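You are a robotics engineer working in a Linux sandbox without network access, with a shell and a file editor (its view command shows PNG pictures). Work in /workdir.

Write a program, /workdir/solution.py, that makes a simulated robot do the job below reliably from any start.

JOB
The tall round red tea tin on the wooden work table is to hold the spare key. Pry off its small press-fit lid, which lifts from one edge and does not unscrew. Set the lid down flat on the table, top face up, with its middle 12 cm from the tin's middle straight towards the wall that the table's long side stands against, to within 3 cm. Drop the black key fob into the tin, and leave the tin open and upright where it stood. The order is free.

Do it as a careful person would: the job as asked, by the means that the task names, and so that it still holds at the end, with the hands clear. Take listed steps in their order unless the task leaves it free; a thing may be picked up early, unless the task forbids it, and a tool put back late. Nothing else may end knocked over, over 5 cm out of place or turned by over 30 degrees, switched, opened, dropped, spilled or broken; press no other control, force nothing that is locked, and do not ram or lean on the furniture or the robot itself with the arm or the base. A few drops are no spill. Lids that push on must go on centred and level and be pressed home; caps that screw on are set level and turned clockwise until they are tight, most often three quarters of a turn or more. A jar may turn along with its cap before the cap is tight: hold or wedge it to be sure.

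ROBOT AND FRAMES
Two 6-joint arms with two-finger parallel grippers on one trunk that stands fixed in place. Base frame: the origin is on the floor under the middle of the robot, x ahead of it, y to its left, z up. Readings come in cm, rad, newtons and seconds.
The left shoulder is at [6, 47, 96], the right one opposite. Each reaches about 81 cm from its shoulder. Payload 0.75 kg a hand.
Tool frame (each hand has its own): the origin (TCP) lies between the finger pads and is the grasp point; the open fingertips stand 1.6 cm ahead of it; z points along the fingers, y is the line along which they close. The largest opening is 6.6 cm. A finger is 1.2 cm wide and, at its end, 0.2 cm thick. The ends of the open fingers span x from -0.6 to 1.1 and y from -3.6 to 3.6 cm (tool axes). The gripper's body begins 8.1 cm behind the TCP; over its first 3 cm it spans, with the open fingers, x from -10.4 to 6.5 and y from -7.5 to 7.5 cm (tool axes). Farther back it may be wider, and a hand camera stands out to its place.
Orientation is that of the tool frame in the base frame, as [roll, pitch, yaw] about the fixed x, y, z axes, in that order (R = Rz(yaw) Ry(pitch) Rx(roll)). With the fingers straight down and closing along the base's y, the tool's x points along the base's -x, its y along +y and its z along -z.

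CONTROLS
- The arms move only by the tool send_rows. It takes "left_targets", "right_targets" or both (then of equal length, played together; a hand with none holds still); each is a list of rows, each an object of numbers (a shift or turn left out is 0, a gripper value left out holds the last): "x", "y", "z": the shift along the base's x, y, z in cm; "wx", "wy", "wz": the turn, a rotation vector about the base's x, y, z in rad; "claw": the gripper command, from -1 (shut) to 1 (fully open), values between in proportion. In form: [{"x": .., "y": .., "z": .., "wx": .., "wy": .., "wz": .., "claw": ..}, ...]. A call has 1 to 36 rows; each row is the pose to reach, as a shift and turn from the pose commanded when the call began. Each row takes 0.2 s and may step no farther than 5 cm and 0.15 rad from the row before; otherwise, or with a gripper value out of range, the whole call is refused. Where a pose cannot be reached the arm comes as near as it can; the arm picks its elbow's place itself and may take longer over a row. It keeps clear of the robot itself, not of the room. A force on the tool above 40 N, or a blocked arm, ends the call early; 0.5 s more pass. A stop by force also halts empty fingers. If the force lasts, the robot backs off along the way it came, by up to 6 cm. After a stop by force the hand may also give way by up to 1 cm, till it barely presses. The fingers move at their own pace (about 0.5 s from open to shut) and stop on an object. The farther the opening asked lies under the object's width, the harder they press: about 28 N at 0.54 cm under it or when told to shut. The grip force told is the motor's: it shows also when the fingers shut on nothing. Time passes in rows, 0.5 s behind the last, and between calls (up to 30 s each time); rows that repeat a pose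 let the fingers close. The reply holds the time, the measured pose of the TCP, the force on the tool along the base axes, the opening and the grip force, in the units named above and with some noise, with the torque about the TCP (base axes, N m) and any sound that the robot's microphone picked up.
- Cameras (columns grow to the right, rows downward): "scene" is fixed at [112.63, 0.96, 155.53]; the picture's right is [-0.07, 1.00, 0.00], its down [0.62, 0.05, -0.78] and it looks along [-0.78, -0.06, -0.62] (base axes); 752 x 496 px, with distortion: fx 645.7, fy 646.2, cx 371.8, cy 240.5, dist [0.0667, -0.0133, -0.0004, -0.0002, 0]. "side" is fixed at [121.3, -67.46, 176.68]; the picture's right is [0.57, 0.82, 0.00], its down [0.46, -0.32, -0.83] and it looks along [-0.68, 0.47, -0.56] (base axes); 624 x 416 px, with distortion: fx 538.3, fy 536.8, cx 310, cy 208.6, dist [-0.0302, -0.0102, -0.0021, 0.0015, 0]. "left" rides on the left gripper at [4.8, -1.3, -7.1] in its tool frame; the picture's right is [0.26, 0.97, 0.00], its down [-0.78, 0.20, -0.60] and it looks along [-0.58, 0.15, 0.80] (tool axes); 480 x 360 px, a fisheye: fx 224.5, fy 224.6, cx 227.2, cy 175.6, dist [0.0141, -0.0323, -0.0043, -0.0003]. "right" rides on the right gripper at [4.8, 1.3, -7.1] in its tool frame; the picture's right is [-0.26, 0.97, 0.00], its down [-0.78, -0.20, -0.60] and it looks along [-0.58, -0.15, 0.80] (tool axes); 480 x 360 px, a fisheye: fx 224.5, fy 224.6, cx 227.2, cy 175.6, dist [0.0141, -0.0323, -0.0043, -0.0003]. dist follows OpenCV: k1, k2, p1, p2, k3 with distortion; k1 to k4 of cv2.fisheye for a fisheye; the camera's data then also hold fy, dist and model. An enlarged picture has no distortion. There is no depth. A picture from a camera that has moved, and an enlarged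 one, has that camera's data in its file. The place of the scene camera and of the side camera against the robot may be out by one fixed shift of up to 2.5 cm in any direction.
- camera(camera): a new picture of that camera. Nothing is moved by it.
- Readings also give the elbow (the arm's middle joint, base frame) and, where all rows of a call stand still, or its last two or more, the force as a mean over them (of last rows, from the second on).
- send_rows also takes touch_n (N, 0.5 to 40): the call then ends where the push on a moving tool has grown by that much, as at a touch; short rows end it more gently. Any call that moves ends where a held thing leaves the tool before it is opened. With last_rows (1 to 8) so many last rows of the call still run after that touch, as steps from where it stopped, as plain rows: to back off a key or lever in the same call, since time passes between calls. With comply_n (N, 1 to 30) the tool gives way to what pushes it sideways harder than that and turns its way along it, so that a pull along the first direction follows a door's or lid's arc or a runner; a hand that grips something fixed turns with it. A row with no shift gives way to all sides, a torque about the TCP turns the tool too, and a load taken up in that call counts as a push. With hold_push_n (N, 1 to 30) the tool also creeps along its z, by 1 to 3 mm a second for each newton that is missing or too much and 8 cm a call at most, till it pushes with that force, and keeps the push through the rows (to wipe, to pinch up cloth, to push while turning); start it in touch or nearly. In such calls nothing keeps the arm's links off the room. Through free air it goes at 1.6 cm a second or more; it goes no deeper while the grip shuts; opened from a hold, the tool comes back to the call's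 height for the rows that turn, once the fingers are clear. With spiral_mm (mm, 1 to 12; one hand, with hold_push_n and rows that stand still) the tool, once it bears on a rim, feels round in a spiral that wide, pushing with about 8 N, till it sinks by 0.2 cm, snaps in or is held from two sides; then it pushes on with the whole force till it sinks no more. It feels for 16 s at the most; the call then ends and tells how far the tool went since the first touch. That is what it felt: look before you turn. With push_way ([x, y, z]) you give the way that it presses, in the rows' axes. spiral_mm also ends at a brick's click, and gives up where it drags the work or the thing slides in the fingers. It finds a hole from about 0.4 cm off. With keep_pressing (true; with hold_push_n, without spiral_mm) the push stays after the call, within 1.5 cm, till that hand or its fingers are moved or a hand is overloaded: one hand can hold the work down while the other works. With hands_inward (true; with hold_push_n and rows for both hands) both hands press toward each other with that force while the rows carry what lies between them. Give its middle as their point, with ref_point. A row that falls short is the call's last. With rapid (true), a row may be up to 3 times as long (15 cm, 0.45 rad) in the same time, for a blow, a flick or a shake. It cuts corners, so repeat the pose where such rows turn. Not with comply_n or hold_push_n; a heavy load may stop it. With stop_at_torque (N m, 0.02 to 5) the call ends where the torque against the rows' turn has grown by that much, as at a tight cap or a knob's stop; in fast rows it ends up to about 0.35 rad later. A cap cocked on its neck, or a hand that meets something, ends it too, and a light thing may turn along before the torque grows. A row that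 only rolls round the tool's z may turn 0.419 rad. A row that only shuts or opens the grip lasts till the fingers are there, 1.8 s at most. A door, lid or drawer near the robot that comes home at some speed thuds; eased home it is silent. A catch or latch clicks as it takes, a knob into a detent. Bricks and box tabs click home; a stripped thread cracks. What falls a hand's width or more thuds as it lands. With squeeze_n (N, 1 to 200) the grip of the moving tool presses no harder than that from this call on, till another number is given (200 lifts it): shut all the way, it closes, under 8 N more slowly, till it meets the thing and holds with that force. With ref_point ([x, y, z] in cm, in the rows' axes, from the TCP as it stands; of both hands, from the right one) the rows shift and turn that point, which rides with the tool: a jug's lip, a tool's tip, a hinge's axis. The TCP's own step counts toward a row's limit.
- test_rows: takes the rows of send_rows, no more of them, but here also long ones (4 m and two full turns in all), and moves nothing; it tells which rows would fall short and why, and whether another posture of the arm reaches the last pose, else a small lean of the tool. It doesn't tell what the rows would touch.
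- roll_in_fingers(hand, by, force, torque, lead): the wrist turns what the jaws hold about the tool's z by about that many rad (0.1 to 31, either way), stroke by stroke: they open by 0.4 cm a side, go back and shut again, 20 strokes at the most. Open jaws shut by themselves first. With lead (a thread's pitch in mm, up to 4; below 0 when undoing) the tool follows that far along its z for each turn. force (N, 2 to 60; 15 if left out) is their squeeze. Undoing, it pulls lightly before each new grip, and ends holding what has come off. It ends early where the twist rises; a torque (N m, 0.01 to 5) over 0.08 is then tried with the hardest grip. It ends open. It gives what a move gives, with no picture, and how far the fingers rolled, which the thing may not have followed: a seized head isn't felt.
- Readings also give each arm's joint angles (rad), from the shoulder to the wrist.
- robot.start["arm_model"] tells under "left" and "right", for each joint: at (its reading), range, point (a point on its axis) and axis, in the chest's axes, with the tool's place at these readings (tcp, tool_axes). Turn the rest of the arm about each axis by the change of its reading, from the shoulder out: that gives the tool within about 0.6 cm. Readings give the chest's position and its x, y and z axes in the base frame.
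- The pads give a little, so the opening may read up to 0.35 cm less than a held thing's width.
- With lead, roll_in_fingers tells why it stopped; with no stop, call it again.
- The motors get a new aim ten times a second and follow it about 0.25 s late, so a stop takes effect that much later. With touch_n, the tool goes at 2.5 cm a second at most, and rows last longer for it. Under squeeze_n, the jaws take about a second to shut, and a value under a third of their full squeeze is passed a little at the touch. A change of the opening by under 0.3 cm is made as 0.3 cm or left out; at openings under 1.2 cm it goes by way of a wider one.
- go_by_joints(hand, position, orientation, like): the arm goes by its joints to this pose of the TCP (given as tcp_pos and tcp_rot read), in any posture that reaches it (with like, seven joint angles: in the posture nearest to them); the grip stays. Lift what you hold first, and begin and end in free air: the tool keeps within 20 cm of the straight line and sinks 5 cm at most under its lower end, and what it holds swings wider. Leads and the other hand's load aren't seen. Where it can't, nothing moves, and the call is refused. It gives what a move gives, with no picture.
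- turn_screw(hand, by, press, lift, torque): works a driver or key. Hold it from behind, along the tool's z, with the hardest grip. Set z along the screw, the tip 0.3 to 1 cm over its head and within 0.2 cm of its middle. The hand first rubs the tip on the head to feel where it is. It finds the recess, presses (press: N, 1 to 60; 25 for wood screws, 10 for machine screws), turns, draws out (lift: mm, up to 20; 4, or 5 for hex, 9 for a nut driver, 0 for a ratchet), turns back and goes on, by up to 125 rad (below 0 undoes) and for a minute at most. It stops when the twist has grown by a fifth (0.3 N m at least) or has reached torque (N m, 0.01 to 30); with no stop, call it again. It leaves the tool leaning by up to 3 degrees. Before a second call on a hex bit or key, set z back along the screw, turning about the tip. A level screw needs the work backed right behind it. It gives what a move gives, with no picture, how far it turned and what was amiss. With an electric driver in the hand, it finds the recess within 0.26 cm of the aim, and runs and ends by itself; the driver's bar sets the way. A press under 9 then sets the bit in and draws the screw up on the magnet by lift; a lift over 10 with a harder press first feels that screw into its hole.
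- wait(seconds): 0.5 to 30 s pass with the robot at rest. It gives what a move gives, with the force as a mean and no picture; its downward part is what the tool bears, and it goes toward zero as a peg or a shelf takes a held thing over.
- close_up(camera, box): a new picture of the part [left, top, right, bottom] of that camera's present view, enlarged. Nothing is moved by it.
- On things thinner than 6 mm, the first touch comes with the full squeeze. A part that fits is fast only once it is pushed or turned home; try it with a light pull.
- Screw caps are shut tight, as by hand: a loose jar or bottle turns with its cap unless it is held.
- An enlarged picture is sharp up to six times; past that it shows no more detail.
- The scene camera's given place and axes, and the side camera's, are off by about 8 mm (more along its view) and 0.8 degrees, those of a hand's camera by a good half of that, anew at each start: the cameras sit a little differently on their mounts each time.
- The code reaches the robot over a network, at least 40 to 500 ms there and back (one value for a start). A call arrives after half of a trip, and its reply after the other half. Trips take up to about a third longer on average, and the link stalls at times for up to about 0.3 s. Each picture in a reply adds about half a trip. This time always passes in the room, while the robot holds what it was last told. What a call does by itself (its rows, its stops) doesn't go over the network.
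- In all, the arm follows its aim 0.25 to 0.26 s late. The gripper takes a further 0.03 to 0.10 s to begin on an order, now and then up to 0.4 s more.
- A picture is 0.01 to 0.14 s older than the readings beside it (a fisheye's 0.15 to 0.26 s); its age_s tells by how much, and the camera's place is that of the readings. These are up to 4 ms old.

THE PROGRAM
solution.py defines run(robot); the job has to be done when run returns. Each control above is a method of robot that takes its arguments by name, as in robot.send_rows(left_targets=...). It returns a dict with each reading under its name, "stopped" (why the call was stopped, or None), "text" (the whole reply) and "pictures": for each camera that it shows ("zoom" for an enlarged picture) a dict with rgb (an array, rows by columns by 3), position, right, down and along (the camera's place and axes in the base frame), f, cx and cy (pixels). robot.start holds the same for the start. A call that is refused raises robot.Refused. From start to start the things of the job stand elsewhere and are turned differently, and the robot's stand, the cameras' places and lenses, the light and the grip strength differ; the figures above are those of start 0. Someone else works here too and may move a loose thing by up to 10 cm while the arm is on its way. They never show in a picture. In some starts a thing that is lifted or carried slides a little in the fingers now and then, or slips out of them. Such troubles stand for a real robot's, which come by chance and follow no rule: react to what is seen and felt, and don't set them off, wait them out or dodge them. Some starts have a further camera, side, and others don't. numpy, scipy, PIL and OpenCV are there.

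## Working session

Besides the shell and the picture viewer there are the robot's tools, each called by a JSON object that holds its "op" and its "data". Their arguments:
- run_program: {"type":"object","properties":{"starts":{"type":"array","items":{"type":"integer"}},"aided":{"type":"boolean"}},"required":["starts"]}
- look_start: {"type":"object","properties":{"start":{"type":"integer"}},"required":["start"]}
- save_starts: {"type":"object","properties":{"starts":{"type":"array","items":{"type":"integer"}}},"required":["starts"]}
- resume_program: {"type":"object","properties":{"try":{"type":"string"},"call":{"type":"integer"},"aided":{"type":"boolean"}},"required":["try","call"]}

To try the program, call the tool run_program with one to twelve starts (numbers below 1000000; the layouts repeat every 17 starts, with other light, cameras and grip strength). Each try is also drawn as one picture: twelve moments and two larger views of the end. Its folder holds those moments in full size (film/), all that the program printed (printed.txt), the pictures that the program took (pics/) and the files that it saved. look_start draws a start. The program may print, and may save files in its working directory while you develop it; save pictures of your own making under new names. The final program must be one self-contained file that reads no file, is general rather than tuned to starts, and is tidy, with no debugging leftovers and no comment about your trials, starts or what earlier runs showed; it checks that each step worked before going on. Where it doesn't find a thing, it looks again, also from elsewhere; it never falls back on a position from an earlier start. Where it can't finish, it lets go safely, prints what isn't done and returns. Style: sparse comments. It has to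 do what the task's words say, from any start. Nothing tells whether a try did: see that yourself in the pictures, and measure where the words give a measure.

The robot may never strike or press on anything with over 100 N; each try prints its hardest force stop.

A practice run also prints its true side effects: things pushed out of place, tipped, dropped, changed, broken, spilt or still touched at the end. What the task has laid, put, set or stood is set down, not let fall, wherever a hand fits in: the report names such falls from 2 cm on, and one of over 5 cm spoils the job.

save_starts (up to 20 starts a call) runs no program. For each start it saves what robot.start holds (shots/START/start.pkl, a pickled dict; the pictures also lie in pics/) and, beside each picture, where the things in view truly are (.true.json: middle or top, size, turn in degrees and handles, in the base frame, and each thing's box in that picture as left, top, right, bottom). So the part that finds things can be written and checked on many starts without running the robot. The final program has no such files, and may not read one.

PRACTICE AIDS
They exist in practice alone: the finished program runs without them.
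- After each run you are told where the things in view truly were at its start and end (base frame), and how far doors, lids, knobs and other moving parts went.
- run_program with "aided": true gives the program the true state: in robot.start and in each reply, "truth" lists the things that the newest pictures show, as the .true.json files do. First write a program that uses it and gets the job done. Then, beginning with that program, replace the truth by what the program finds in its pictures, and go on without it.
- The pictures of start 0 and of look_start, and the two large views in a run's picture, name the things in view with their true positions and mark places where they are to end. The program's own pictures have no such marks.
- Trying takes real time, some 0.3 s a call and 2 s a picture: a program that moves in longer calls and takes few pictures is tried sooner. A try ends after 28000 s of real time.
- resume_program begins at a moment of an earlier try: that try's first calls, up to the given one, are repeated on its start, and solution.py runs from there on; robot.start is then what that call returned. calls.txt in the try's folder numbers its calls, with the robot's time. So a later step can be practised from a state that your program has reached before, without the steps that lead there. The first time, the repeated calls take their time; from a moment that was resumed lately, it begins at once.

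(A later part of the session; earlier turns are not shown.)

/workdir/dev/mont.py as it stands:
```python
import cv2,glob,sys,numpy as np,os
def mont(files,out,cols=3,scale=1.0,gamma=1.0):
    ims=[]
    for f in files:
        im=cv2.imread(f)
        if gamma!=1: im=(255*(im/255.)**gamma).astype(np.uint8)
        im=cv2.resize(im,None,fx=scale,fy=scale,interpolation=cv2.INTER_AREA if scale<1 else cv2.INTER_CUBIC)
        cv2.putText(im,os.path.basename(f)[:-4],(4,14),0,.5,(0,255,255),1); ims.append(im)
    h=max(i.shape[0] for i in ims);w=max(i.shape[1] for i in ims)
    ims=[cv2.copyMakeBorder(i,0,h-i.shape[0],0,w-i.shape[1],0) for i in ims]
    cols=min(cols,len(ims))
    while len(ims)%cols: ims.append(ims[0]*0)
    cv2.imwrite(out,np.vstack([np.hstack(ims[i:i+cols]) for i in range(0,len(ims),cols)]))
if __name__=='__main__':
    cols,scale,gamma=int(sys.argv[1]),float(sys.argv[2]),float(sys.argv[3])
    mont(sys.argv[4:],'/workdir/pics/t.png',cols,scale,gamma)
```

```bash
cd /workdir; grep -E "^  9[3-5] " runs/024_start61/log.txt | grep pic | cut -c1-200; python3 dev/mont.py 3 1.0 1 runs/024_start61/fit087_fob* runs/024_start61/fit094_fob_4[67]* runs/024_start61/fit094_fob_9*; grep "plan_fob ->" runs/024_start61/log.txt; grep -B3 "cannot be brought" runs/024_start61/log.txt | grep "fit fob" | cut -c1-140
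```

```text
  94  143.0   pic close_up {'camera': 'right', 'box': [122, 40, 372, 289]} T[55.3, 2.4, 87.3] y134 t0 L[63.3, 10.1, 79.1] y134 t0 F[55.1, 3.2, 104.4] y33 t103
  70   93.8 plan_fob -> ('right', array([3.14, 0.8 , 0.  ])) 0.0s
 117  182.0 plan_fob -> ('right', array([0. , 0.8, 0. ])) 0.0s
 167  272.7 plan_fob -> ('right', array([0. , 0.8, 0. ])) 0.0s
 214  360.9 plan_fob -> ('right', array([0. , 0.8, 0. ])) 0.0s
 260  446.4 plan_fob -> ('right', array([0. , 0.8, 0. ])) 0.0s
 308  534.1 plan_fob -> ('right', array([0. , 0.8, 0. ])) 0.0s
 357  624.4 plan_fob -> ('right', array([0. , 0.8, 0. ])) 0.0s
  94  143.0   fit fob [ 54.78   2.14 104.08] moved [ 0.03 -0.31 -1.1 ] up [-0.81 -0.49  0.31] s 0.88 m 0.30 d 0.07
  94  143.0   fit fob [ 56.24   3.25 105.45] moved [ 1.04  0.55 -0.04] up [-0.69 -0.4  -0.6 ] s 0.90 m 0.94 d 0.09
 142  231.1   fit fob [ 54.53   2.01 103.14] moved [-0.   -0.33 -0.86] up [-0.77 -0.45  0.44] s 0.87 m 0.35 d 0.06
 142  231.1   fit fob [ 54.36   2.19 103.36] moved [-0.18 -0.15 -0.64] up [-0.8  -0.42  0.42] s 0.89 m 0.33 d 0.07
 192  323.5   fit fob [ 54.91   1.88 104.14] moved [ 0.22 -0.11 -0.75] up [-0.75 -0.38  0.55] s 0.89 m 0.44 d 0.05
 192  323.5   fit fob [ 54.57   1.71 104.78] moved [-0.12 -0.28 -0.1 ] up [-0.8  -0.42  0.42] s 0.86 m 0.39 d 0.04
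 238  409.4   fit fob [ 54.28   1.6  103.66] moved [-0.19 -0.46 -0.82] up [-0.77 -0.42  0.48] s 0.87 m 0.39 d 0.06
 238  409.4   fit fob [ 54.22   1.67 104.46] moved [-0.25 -0.39 -0.02] up [-0.83 -0.46  0.33] s 0.85 m 0.31 d 0.06
 284  493.7   fit fob [ 54.34   2.12 104.3 ] moved [-0.32 -0.43 -0.14] up [-0.87 -0.48  0.14] s 0.81 m 0.32 d 0.06
 284  493.7   fit fob [ 55.67   2.85 105.49] moved [0.6  0.07 0.75] up [-0.7  -0.4  -0.59] s 0.88 m 0.88 d 0.12
 333  583.8   fit fob [ 54.26   1.87 104.73] moved [-0.3  -0.44  0.12] up [-0.87 -0.49  0.11] s 0.81 m 0.26 d 0.07
 333  583.8   fit fob [ 56.1    3.13 104.93] moved [1.14 0.59 0.11] up [-0.69 -0.41 -0.59] s 0.91 m 0.94 d 0.13
 381  672.0   fit fob [ 54.53   2.32 104.36] moved [-0.21 -0.41 -0.05] up [-0.87 -0.48  0.11] s 0.82 m 0.30 d 0.08
 381  672.0   fit fob [ 55.28   2.8  106.25] moved [-0.04 -0.27  1.59] up [-0.7  -0.39 -0.59] s 0.86 m 0.82 d 0.15
```

View /workdir/pics/t.png

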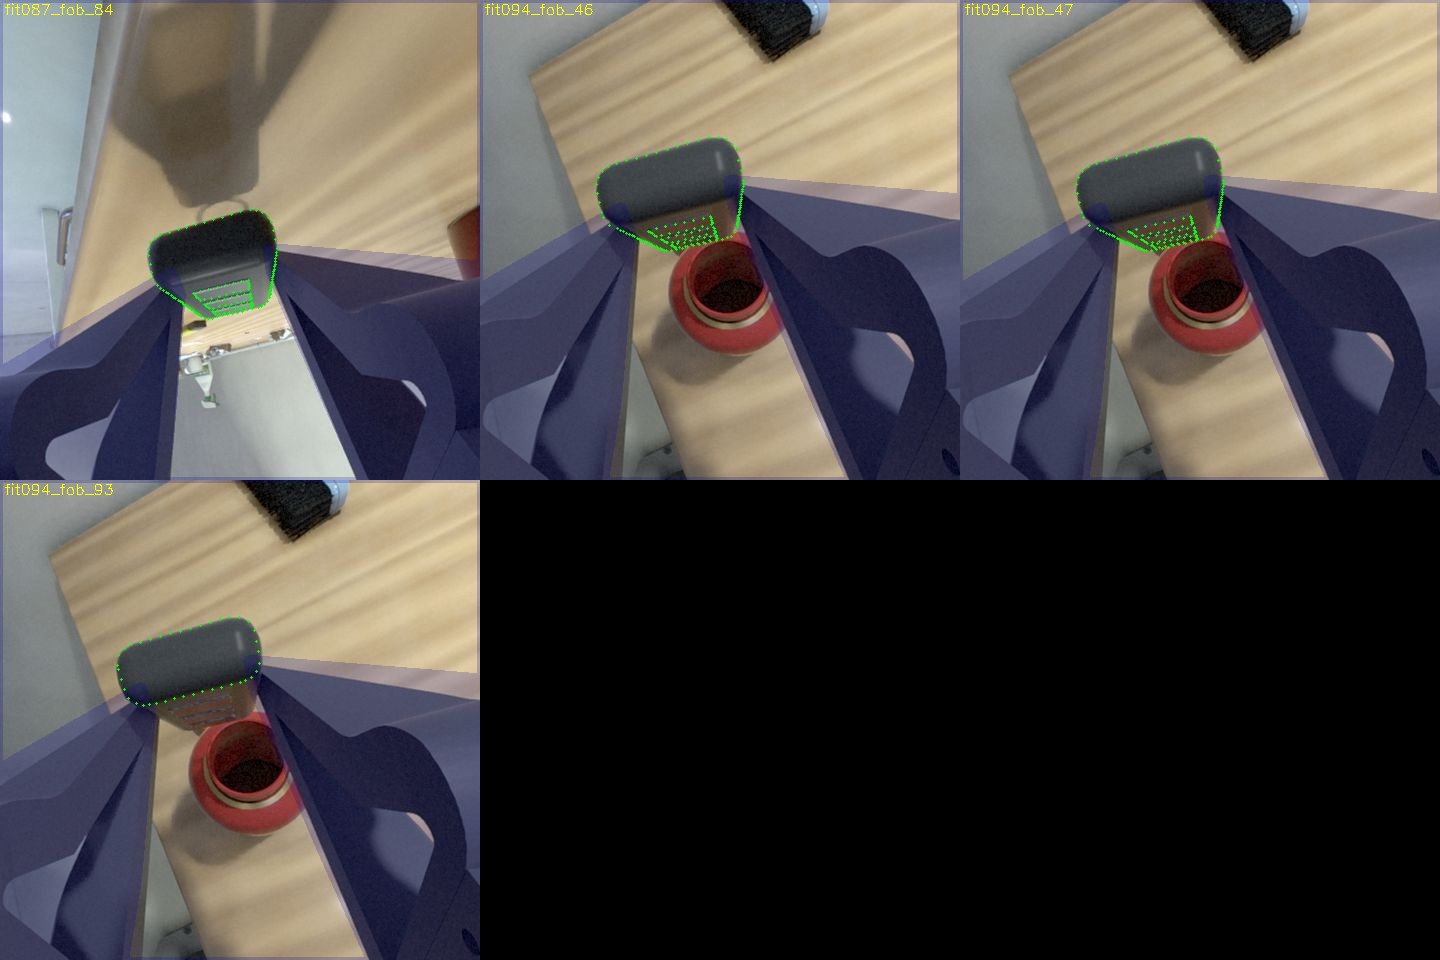

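```bash
cd /workdir/dev; cat build.sh; wc -l p_*.py; cat p_head.py p_kin2.py
```

```text
#!/bin/bash
cd /workdir/dev
cat p_head.py p_kin2.py p_see.py p_room2.py p_arm2.py p_job.py > clean.py
if [ "$1" = final ]; then cp clean.py ../solution.py; else
(cat clean.py; echo 'DEV_WRAP="survey open_tin pry lay_lid move_lid turn_lid take_lid drop_fob plan_lid plan_fob take flip_lid shift_fob"'; cat tail.py; [ -n "$1" ] && cat $1) > ../solution.py; fi
python3 -m pyflakes clean.py 2>/dev/null; python3 -c "import ast;ast.parse(open('/workdir/solution.py').read())"; wc -l clean.py
   134 p_arm.py
    81 p_arm0.py
   248 p_arm2.py
   210 p_arm2_v1.py
   236 p_arm2_v2.py
    37 p_cam.py
    10 p_const.py
    42 p_head.py
   385 p_job.py
   310 p_job_v1.py
   322 p_job_v2.py
   344 p_job_v3.py
   372 p_job_v4.py
    61 p_kin.py
    51 p_kin2.py
    33 p_room.py
    33 p_room2.py
   332 p_see.py
  3241 total
"""Opens a tea tin, lays its lid aside and drops a key fob in. Lengths are in cm, angles in rad."""
import re
from collections import Counter, namedtuple
from contextlib import suppress
from functools import cached_property, partial
from itertools import product

import cv2
import numpy as np
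from scipy import ndimage
from scipy.optimize import least_squares
from scipy.spatial.transform import Rotation

UP = np.array([0.0, 0.0, 1.0])
LEVEL = np.array([1.0, 1.0, 0.0])
ROW_KEYS = ("x", "y", "z", "wx", "wy", "wz")

UPPER_ARM, FOREARM, HAND, ELBOW_BEND = 30.594, 30.0, 20.0, np.arctan2(6, 30)
PLATFORM_FRONT, PLATFORM_TOP = 16.0, 83.5
OPEN = 6.6
BEARING = 16.0
SLACK = np.array([1.0, 1.0, 0.5])
PAD = np.array([0.45, 0.0, 0.9])
FINGER_EDGES = np.array([[(-1.88, 0.525, -3.26), (-0.046, 0, 1.55)], [(-0.046, 0, 1.55), (0.93, 0, 1.55)],
                         [(0.93, 0.167, 1.55), (1.56, 1.72, -1.76)]])
FINGER_ROOT = np.array([(1.6, 0.3, -1.76), (1.9, 3.4, -4), (1.9, 4.2, -5.2), (2, 0.8, -6.5), (-2.3, 0.8, -7)])

TABLE_TOP = 78.0
TIN_RADIUS, TIN_HEIGHT, NECK_RADIUS = 4.4, 18.6, 2.43
LID_RADIUS, LID_HEIGHT, LID_SEAT = 2.7, 2.2, -0.7
FOB_HALF = np.array([3.41, 1.7, 0.75])
LID_DISTANCE = 12.0
LID_GRIP, FOB_GRIP, FOB_DEPTH = 0.6, (1.0, 0.55), 2.2

CELL = 0.25
GRID = np.stack(np.meshgrid(np.arange(10, 120, CELL), np.arange(-80, 80, CELL), indexing="ij"), -1)


class Trouble(Exception):
    pass


def unit(v):
    v = np.asarray(v, float)
    return v / np.linalg.norm(v, axis=-1, keepdims=True)


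def turn(vector):
    return Rotation.from_rotvec(vector).as_matrix()


def turn_between(start, end):
    return Rotation.from_matrix(end @ start.T).as_rotvec()


def rot_y(a):
    c, s = np.cos(a), np.sin(a)
    return np.array([[c, 0, s], [0, 1, 0], [-s, 0, c]])


def rot_z(a):
    c, s = np.cos(a), np.sin(a)
    return np.array([[c, -s, 0], [s, c, 0], [0, 0, 1]])


def leaning(azimuth, lean, flipped=False):
    """Tool axes with the fingers leaning from straight down towards the azimuth and closing level.
    The hand camera is under the fingers, or over them if flipped."""
    return rot_z(azimuth) @ rot_y(np.pi - lean) @ rot_z(np.pi * flipped)


def forward(q, shoulder):
    """TCP, tool axes and elbow for the joint angles q."""
    elbow = shoulder + UPPER_ARM * (rot_z(q[0]) @ rot_y(q[1] + ELBOW_BEND))[:, 2]
    forearm = rot_z(q[0]) @ rot_y(q[1] + q[2])
    axes = forearm @ rot_z(q[3]) @ rot_y(q[4]) @ rot_z(q[5])
    return elbow + FOREARM * forearm[:, 2] + HAND * axes[:, 2], axes, elbow


def inverse(p, axes, shoulder, reach=UPPER_ARM + FOREARM - 0.02):
    """Joint angles with the elbow up and the wrist bent forwards, as near to the pose as the wrist reaches."""
    w = p - HAND * axes[:, 2] - shoulder
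    d = np.clip(np.linalg.norm(w), 5, reach)
    lift = np.arccos((UPPER_ARM ** 2 + d * d - FOREARM ** 2) / (2 * UPPER_ARM * d))
    fold = np.pi - np.arccos((UPPER_ARM ** 2 + FOREARM ** 2 - d * d) / (2 * UPPER_ARM * FOREARM))
    q0 = np.arctan2(w[1], w[0])
    q1 = np.arctan2(np.hypot(w[0], w[1]), w[2]) - lift - ELBOW_BEND
    q2 = fold + ELBOW_BEND
    m = (rot_z(q0) @ rot_y(q1 + q2)).T @ axes
    return np.array([q0, q1, q2, np.arctan2(m[1, 2], m[0, 2]), np.arccos(np.clip(m[2, 2], -1, 1)),
                     np.arctan2(m[2, 1], -m[2, 0])])
```

```bash
cd /workdir/dev; cat p_job.py
```

```text
def grip_pose(place, frame, way, depth):
    """Tool pose for a way (azimuth, lean, flipped) of gripping, with the fingertips that deep under the place."""
    axes = leaning(*way)
    lowest = (FINGER_EDGES[1] @ axes[2]).min()
    return place - frame @ (axes @ PAD * LEVEL + (lowest + depth) * UP), frame @ axes


def lid_landing(spot, way, azimuth, on_edge=False):
    """Tool pose that stands a lid gripped that way on a spot of the table, as it lay or turned on its edge."""
    p, axes = grip_pose(np.zeros(3), np.eye(3), way, LID_GRIP)
    landing = leaning(azimuth, np.pi / 2 - way[1], not way[2]) if on_edge else leaning(azimuth, *way[1:])
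    return spot + (LID_RADIUS if on_edge else LID_HEIGHT / 2) * UP + landing @ (p @ axes), landing


def raised(p, axes):
    """The pose with the pads at the same place and the fingers straight down."""
    upright = turn(unit(np.cross(axes[:, 2], -UP)) * np.arccos(-axes[2, 2])) @ axes
    return p + (axes - upright) @ PAD, upright


def tilt_of(axes):
    return turn(np.cross(UP, axes[:, 2]))


class Job:
    AZIMUTHS = np.arange(-12, 12) * np.pi / 12
    SKEWS = 0, 0.35, -0.35, 0.65, -0.65
    LEANS = 0.1, 0.2, 0.3, 0.4, 0.5, 0.65, 0.8

    def __init__(self, robot):
        self.room, self.troubles = Room(), (Trouble, robot.Refused)
        self.arms = left, right = [Arm(robot, hand, self.room) for hand in ("left", "right")]
        left.other, right.other = right, left
        for arm in self.arms:
            arm.camera = Camera(robot, arm.hand, self.arms, arm)
        self.fixed = [Camera(robot, name, self.arms) for name in ("scene", "side") if name in robot.start["pictures"]]
        self.tin = self.lid = self.fob = self.tin_by_hand = None
        self.opened = self.dropped = False
        self.lid_moves = 0

    # Looking around

    def outlooks(self, thorough):
        """Cameras with their views: the fixed ones, then, if thorough, those of the hands from above the table."""
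        for camera in self.fixed:
            if camera not in self.views:
                if self.tin:
                    camera.register(self.tin)
                self.views[camera] = camera.view()
            yield camera, self.views[camera]
        for (x, inwards), arm in product([(45, 25), (40, 45), (62, 25), (35, 5)] * thorough, self.arms):
            target = np.array([x, arm.shoulder[1] - np.sign(arm.shoulder[1]) * inwards, TABLE_TOP])
            way = unit((target - arm.shoulder) * LEVEL)
            pose = target - 14 * way + 30 * UP, leaning(np.arctan2(way[1], way[0]), 0)
            arm.other.park()
            if np.isfinite(arm.strain(*pose)):
                arm.travel(*pose)
                yield arm.camera, arm.camera.view()

    def find(self, shapes, guesses, thorough=True):
        """The first guess in any view that a close-up bears out as one of the shapes."""
        for camera, view in self.outlooks(thorough):
            loose = 0.06 if camera.arm else 0.015
            reach = [4, 4, 0.5 if self.tin and not camera.arm else 4]
            if self.tin:
                view.hide(self.tin.place + TIN_HULL)
            near = [(place, axes) for place, axes in guesses(view)
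                    if min(np.linalg.norm(place - arm.shoulder) for arm in self.arms) < 82]
            for place, axes in near[:3]:
                close = camera.view(place, shapes[0].radius + 4)
                if self.tin:
                    close.hide(self.tin.place + TIN_HULL)
                fits = [fit(close, Sighting(shape, place, axes), reach, (loose, loose, shape.turns[2])) for shape in shapes]
                for seen in sorted(fits, key=lambda seen: -seen.match):
                    if seen.match > 0.78 and seen.shown > 0.5 and seen.doubt < 0.6:
                        if seen.shape in TINS or on_wood(close, seen):
                            return seen._replace(upturned=seen.shape is LOOSE_LID and upturned(close, seen))

    def survey(self):
        self.views, self.tin = {}, None
        tin = self.find(TINS, tin_guesses)
        if tin is None:
            raise Trouble("the tin is not to be seen standing on the table")
        if self.tin_by_hand is not None and np.linalg.norm(self.tin_by_hand - tin.place) < 5:
            tin = tin._replace(place=self.tin_by_hand)
        self.tin = Sighting(tin.shape, tin.place * LEVEL + (TABLE_TOP + TIN_HEIGHT) * UP)
        self.views, self.tin_by_hand = {}, None
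        self.room.things = {"tin": self.tin}
        for thorough in (False, True):
            if self.room.wall is None:
                views = [view for _, view in self.outlooks(thorough)] + [arm.camera.view() for arm in self.arms]
                self.room.wall = find_wall(views, self.tin.place)
        if self.room.wall is None:
            raise Trouble("the table's long side is not to be seen")
        self.lid = (self.opened or tin.shape is OPEN_TIN) and self.find([LOOSE_LID], lid_guesses)
        self.opened = bool(self.lid) or (self.opened and tin.shape is OPEN_TIN)
        self.tin = self.tin._replace(shape=OPEN_TIN if self.opened else CLOSED_TIN)
        self.fob = self.find(FOBS, fob_guesses, thorough=not self.dropped)
        self.dropped = self.dropped and not self.fob
        self.room.things = {seen.shape.name: seen for seen in (self.tin, self.lid, self.fob) if seen}
        self.park()

    def note_tin(self, seen):
        self.tin = self.room.things["tin"] = seen
        self.tin_by_hand = seen.place

    def park(self):
        for arm in sorted(self.arms, key=lambda arm: -np.linalg.norm(arm.p - arm.home[0])):
            arm.park()

    def lid_goal(self):
        return (self.tin.place + LID_DISTANCE * self.room.wall[0]) * LEVEL + TABLE_TOP * UP

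    # Gripping

    def take(self, arm, seen, pose_for, width):
        """Closes in on a thing under the eye of the hand camera and grips it. Returns its last sighting.
        What lies on the table is gripped with the fingertips just above the height at which they feel the table."""
        name, radius = seen.shape.name, seen.shape.radius
        shapes = FOBS if seen.shape in FOBS else [seen.shape]
        p, axes = pose_for(seen)
        arm.travel(p - 9 * axes[:, 2], axes)
        view = arm.camera.view(seen.place, radius + 4)
        seen = track(view, [seen._replace(shape=shape) for shape in shapes], 4.5)
        if name == "fob" and not on_wood(view, seen):
            raise Trouble("what lies there is not the fob")
        for standoff, above, within in ((3.5, 0, 0.5), (0, 0.9 * (name != "tin"), 0.22)):
            for _ in range(4):
                p, axes = pose_for(seen)
                if np.isinf(arm.strain(p, axes, name, allowance=0.7)):
                    raise Trouble(f"the {name} cannot be taken this way")
                way = (p - standoff * axes[:, 2] + above * UP - arm.p) @ tilt_of(seen.axes)
                if np.linalg.norm(way * SLACK) < within:
                    break
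                arm.settle(arm.p + way, axes, within * 0.7)
                seen = track(arm.camera.view(seen.place, radius), [seen._replace(shape=shape) for shape in shapes], 1.5)
        if above and arm.lower(2.2):
            arm.line(arm.p + 0.2 * UP)
        arm.grip(-1)
        if abs(arm.opening - width) > 0.5:
            raise Trouble(f"the fingers have missed the {name}")
        return seen

    # The lid

    def plan_lid(self, place, handling, spots, on_edge=False):
        """The best arm and way to grip the lid, with the spot and the azimuth at which to set it down."""
        def landing_cost(p, axes):
            cost = arm.strain(p, axes, "lid")
            if np.isfinite(cost):
                cost += arm.strain(p + 10 * UP, axes, "lid") + (on_edge and arm.strain(*raised(p, axes), "lid"))
            return cost

        best, least = None, np.inf
        for arm, lean, flipped in product(self.arms, (0, 0.2, 0.35, 0.5, 0.65, 0.8), (False, True)):
            if lean ** 2 + 0.2 * flipped >= least:
                continue
            landings = [(landing_cost(*pose), inverse(*pose, arm.shoulder), spot, azimuth)
                        for spot, azimuth in product(spots, self.AZIMUTHS)
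                        for pose in [lid_landing(spot, (0, lean, flipped), azimuth, on_edge)]]
            for way in product(self.AZIMUTHS, [lean], [flipped]):
                p, axes = grip_pose(place, np.eye(3), way, LID_GRIP)
                cost = lean ** 2 + 0.2 * flipped + arm.strain(p, axes, handling)
                if cost < least:
                    cost += arm.strain(p + 4 * UP, axes, handling) + arm.strain(p - 9 * axes[:, 2], axes) / 2
                    start = inverse(p, axes, arm.shoulder)
                    for landing, end, spot, azimuth in landings:
                        total = cost + landing + 0.03 * np.abs(end - start).sum()
                        if total < least:
                            best, least = (arm, way, spot, azimuth), total
        if best is None:
            raise Trouble("neither arm can take the lid to its place")
        return best

    def open_tin(self):
        arm, way, _, azimuth = self.plan_lid(self.tin.place + LID_SEAT * UP, "tin", [self.lid_goal()])
        arm.sounds = []
        self.note_tin(self.take(arm, self.tin, lambda seen: grip_pose(
            seen.place + LID_SEAT * seen.axes[:, 2], seen.axes, way, LID_GRIP), 5.3))
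        p, axes, height = arm.p, arm.axes, self.tin.place[2]
        lid = (self.tin.place + LID_SEAT * self.tin.axes[:, 2] - p) @ axes
        popped = self.pry(arm)
        arm.line(arm.p + UP, step=0.4, free=False)
        arm.settle(p + 3 * UP, axes, 0.4)
        view = arm.camera.view(self.tin.place - 2 * UP, 7)
        view.hide(arm.p + arm.axes @ lid + LID, margin=10)
        tin = fit(view, self.tin._replace(shape=OPEN_TIN), 2)
        if tin.match > 0.6 and tin.doubt < 0.5 and abs(tin.place[2] - height) < 1.2:
            self.note_tin(tin)
        elif not popped:
            arm.settle(p + UP, axes, 0.3)
            arm.lower(2.5)
            raise Trouble("the lid does not come off")
        self.opened = True
        arm.carry(arm.p + arm.axes @ lid + LID_CORE, 1.6)
        arm.rest = lid_landing(self.lid_goal() * LEVEL + (height - TIN_HEIGHT) * UP, way, azimuth)
        arm.set_down()

    def pry(self, arm):
        """Tips the gripped lid so that one edge lifts. Meanwhile the hand bears down and works against any drift,
        which keeps the tin standing in its place. Returns whether the lid was heard to come loose."""
        def loose():
            return [sound for sound in arm.sounds if sound in ("pop", "snap")][-1:] == ["pop"]

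        mouth, axes = self.tin.place, arm.axes
        pivot = (mouth - arm.p) @ axes
        hinge = unit(np.cross(axes[:, 1], UP))
        hinge *= min((1, -1), key=lambda side: arm.strain(arm.p, turn(0.25 * side * hinge) @ axes, "tin"))
        for way, press in ((hinge, 22), (-hinge, 25), (hinge, 28)):
            shifted, turned = np.zeros(3), 0.0
            while not loose() and turned < 0.4 and turn_between(axes, arm.axes) @ way < 0.27:
                at = arm.p + arm.axes @ pivot
                deeper = arm.force[2] < press and shifted[2] > -7
                shift = np.clip(mouth - at, -0.6, 0.6) * LEVEL - 0.5 * deeper * UP
                angle = 0.03 * (turned > 0 or not deeper or arm.force[2] > press - 3)
                arm.nudge(shift, angle * way, at)
                shifted, turned = shifted + shift, turned + angle
            for share in (0.15, 0.65 if loose() else 0.85) * bool(shifted.any()):
                arm.nudge(-shifted / 2, -share * turned * way, arm.p + arm.axes @ pivot)
        return loose()

    def take_lid(self, spots, on_edge=False):
        arm, way, spot, azimuth = self.plan_lid(self.lid.place, "lid", spots, on_edge)
        lid = self.take(arm, self.lid, lambda seen: grip_pose(seen.place, seen.axes, way, LID_GRIP), 5.3)
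        del self.room.things["lid"]
        arm.carry(lid.place + LID_CORE, 1.6)
        arm.rest = lid_landing(spot * LEVEL + (lid.place[2] - LID_HEIGHT / 2) * UP, way, azimuth, on_edge)
        arm.line(arm.p + 4 * UP)
        return arm

    def move_lid(self):
        arm = self.take_lid([self.lid_goal()])
        self.lid_moves += 1
        arm.set_down()

    def turn_lid(self):
        """Stands the lid on its edge, grips it anew from above and tips it on until it lies the other way up."""
        arm = self.take_lid([self.lid_goal(), self.lid.place * LEVEL + TABLE_TOP * UP], on_edge=True)
        axes = arm.rest[1]
        arm.set_down(leave=False)
        p = arm.p
        arm.line(*raised(p, axes))
        arm.settle(*raised(p, axes), 0.25)
        arm.grip(-1)
        arm.rest = p, axes
        arm.line(arm.p + 4 * UP)
        arm.set_down()

    # The fob

    def fob_grip(self, seen, way):
        """The fob is taken behind its middle; the end towards which the fingers lean goes in first."""
        return grip_pose(seen.place - FOB_GRIP[0] * np.cos(way[0]) * seen.axes[:, 0], seen.axes, way, FOB_GRIP[1])

    def plan_insertion(self, arm, tip, lead):
        """Cost and tool axes for lowering the fob into the mouth; its tip and the way it points are in tool axes."""
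        best = np.inf, None
        upright = rot_y(np.pi - np.arctan2(lead[0], lead[2]))
        for azimuth, slant in product(self.AZIMUTHS, (0, -0.15, 0.15)):
            axes = rot_z(azimuth) @ rot_y(slant) @ upright
            p = self.tin.place - axes @ tip
            cost = 25 * slant ** 2 + arm.strain(p - FOB_DEPTH * UP, axes, "tin")
            if cost < best[0]:
                cost += arm.strain(p + 5 * UP, axes, "tin") + 0.02 * np.abs(inverse(p, axes, arm.shoulder)[3:]).sum()
                best = min(best, (cost, axes), key=lambda option: option[0])
        return best

    def plan_fob(self):
        """The best arm and way to grip the fob. Gripped askew, it lines up between the pads as they shut."""
        best, least = None, np.inf
        for skew, lean, arm, end, flipped in product(self.SKEWS, self.LEANS, self.arms, (0, np.pi), (True, False)):
            way = end + skew, lean, flipped
            p, axes = self.fob_grip(self.fob, way)
            cost = 20 * skew ** 2 + 3 * (lean - 0.3) ** 2 + 30 * max(lean - 0.5, 0)
            if cost < least:
                cost += arm.strain(p, axes, "fob") + arm.strain(p - 9 * axes[:, 2], axes) / 2
            if cost < least:
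                lead = self.fob.axes @ rot_z(way[0])[:, 0]
                cost += self.plan_insertion(arm, (self.fob.place + FOB_HALF[0] * lead - p) @ axes * [1, 0, 1], lead @ axes)[0]
            if cost < least:
                best, least = (arm, way), cost
        return best

    def drop_fob(self):
        plan = self.plan_fob()
        if plan is None:
            raise Trouble("neither arm can take the fob to the tin")
        arm, way = plan
        fob = self.take(arm, self.fob, partial(self.fob_grip, way=way), 3.3)
        del self.room.things["fob"]
        arm.rest = arm.p, arm.axes
        shape = fob.shape._replace(edges=partial(fob.shape.edges, held=True), turns=(0.06, 0.25, 0.05))
        held = Sighting(shape, (fob.place - arm.p) @ arm.axes * [1, 0, 1], arm.axes.T @ fob.axes @ rot_z(way[0]))
        arm.line(arm.p + 4 * UP)
        self.insert(arm, self.look_at_held(arm, arm.camera.view(arm.p + arm.axes @ held.place, 6), held))

    def look_at_held(self, arm, view, held):
        """Finds the fob, which may have swung between the pads, and masks it. Its pose is given in tool axes."""
        swings = [arm.axes @ rot_y(angle) for angle in (0, 0.3, -0.3, 0.6, -0.6)]
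        seen = track(view, [Sighting(held.shape, arm.p + arm.axes @ PAD + swing @ (held.place - PAD), swing @ held.axes)
                            for swing in swings], 1.5)
        view.hide(seen.place + FOB @ seen.axes.T)
        arm.carry(seen.place + np.outer([-4.5, -2, 0, 2, 4.5], seen.axes[:, 0]), 1.8)
        return Sighting(held.shape, (seen.place - arm.p) @ arm.axes, arm.axes.T @ seen.axes)

    def look_at_mouth(self, view, tin, reach):
        """Finds the tin again. If fingers and fob hide much of it, its height and tilt stay as seen before."""
        seen = track(view, [tin], reach, doubt=1.0)
        if seen.doubt < max(tin.doubt, 0.1):
            return seen
        return fit(view, tin, (reach, reach, 0.2), (0.01, 0.01, 0.001))._replace(doubt=tin.doubt)

    def insert(self, arm, held):
        """Steers the tip of the held fob into the mouth by sight and lets go once it is well inside."""
        tin, reach, planned = self.tin._replace(doubt=np.inf), 3.5, np.zeros(3)
        offsets = [(0, 0), (0.3, 0), (-0.3, 0), (0, 0.5), (0, -0.5), (0.5, 0), (-0.5, 0)]
        for _ in range(24):
            if np.linalg.norm(held.axes[:, 0] - planned) > 0.15:
                planned, tip = held.axes[:, 0], held.place + FOB_HALF[0] * held.axes[:, 0]
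                _, axes = self.plan_insertion(arm, tip, planned)
                if axes is None:
                    raise Trouble("the fob cannot be brought over the tin")
                arm.travel(tin.place + 5 * UP - axes @ tip, axes)
            view = arm.camera.view((tin.place + arm.p + arm.axes @ held.place) / 2, 8)
            held = self.look_at_held(arm, view, held)
            tin, reach = self.look_at_mouth(view, tin, reach), 1.5
            if np.linalg.norm(held.axes[:, 0] - planned) > 0.15:
                continue
            lead = unit(axes @ (arm.axes @ held.axes[:, 0] @ tin.axes @ axes * [1, 0, 1]))
            tip = (arm.p + arm.axes @ (held.place + FOB_HALF[0] * held.axes[:, 0]) - tin.place) @ tin.axes
            miss = tip - lead * tip[2] / lead[2] - offsets[0] @ np.array([axes[:, 1], np.cross(axes[:, 1], UP)])
            if tip[2] > 1.4 and np.linalg.norm(miss) < 1:
                height = max(tip[2] - 1.5, 0.9)
            elif np.linalg.norm(miss) > 0.4:
                height = max(tip[2], 2.2)
            elif arm.lower(tip[2] + FOB_DEPTH - 0.2, lead, through=arm.p - miss):
                arm.line(arm.p - 3 * lead)
                offsets.append(offsets.pop(0))
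                continue
            else:
                arm.release()
                self.dropped = True
                return arm.line(arm.p + 4 * UP)
            arm.line(arm.p - miss + lead * (height - tip[2]) / lead[2], axes, step=0.5)
        raise Trouble("the fob does not go into the tin's mouth")

    # The whole job

    def undone(self):
        """What is left to do, each with the step that does it, if the things for that have been found."""
        steps = []
        if not self.opened:
            steps.append(("the tin is not open", self.open_tin))
        if not self.dropped:
            steps.append(("the fob is not in the tin", self.opened and self.fob and self.drop_fob))
        if not self.lid or np.linalg.norm((self.lid.place - self.lid_goal()) * LEVEL) > 1.9 + 0.4 * self.lid_moves:
            steps.append(("the lid is not at its place", self.lid and self.move_lid))
        if self.lid and self.lid.upturned:
            steps.append(("the lid is not top face up", self.turn_lid))
        return steps

    def work(self):
        """Looks at the table and takes the next step, until a look shows that all is done."""
        tries, left = Counter(), ["the tin has not been found"]
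        for _ in range(20):
            try:
                self.park()
                self.survey()
                left = [text for text, _ in self.undone()]
                step = next((step for _, step in self.undone() if step and tries[step] < 7), None)
                tries[step] += 1
                if not left or tries[None] > 1:
                    break
                if step:
                    step()
            except self.troubles as trouble:
                print("Trying again:", trouble)
        for arm, action in product(self.arms, (Arm.park, Arm.let_go, Arm.park)):
            with suppress(*self.troubles):
                action(arm)
        print("Not done: " + "; ".join(left) if left else "Done.")


def run(robot):
    Job(robot).work()
```

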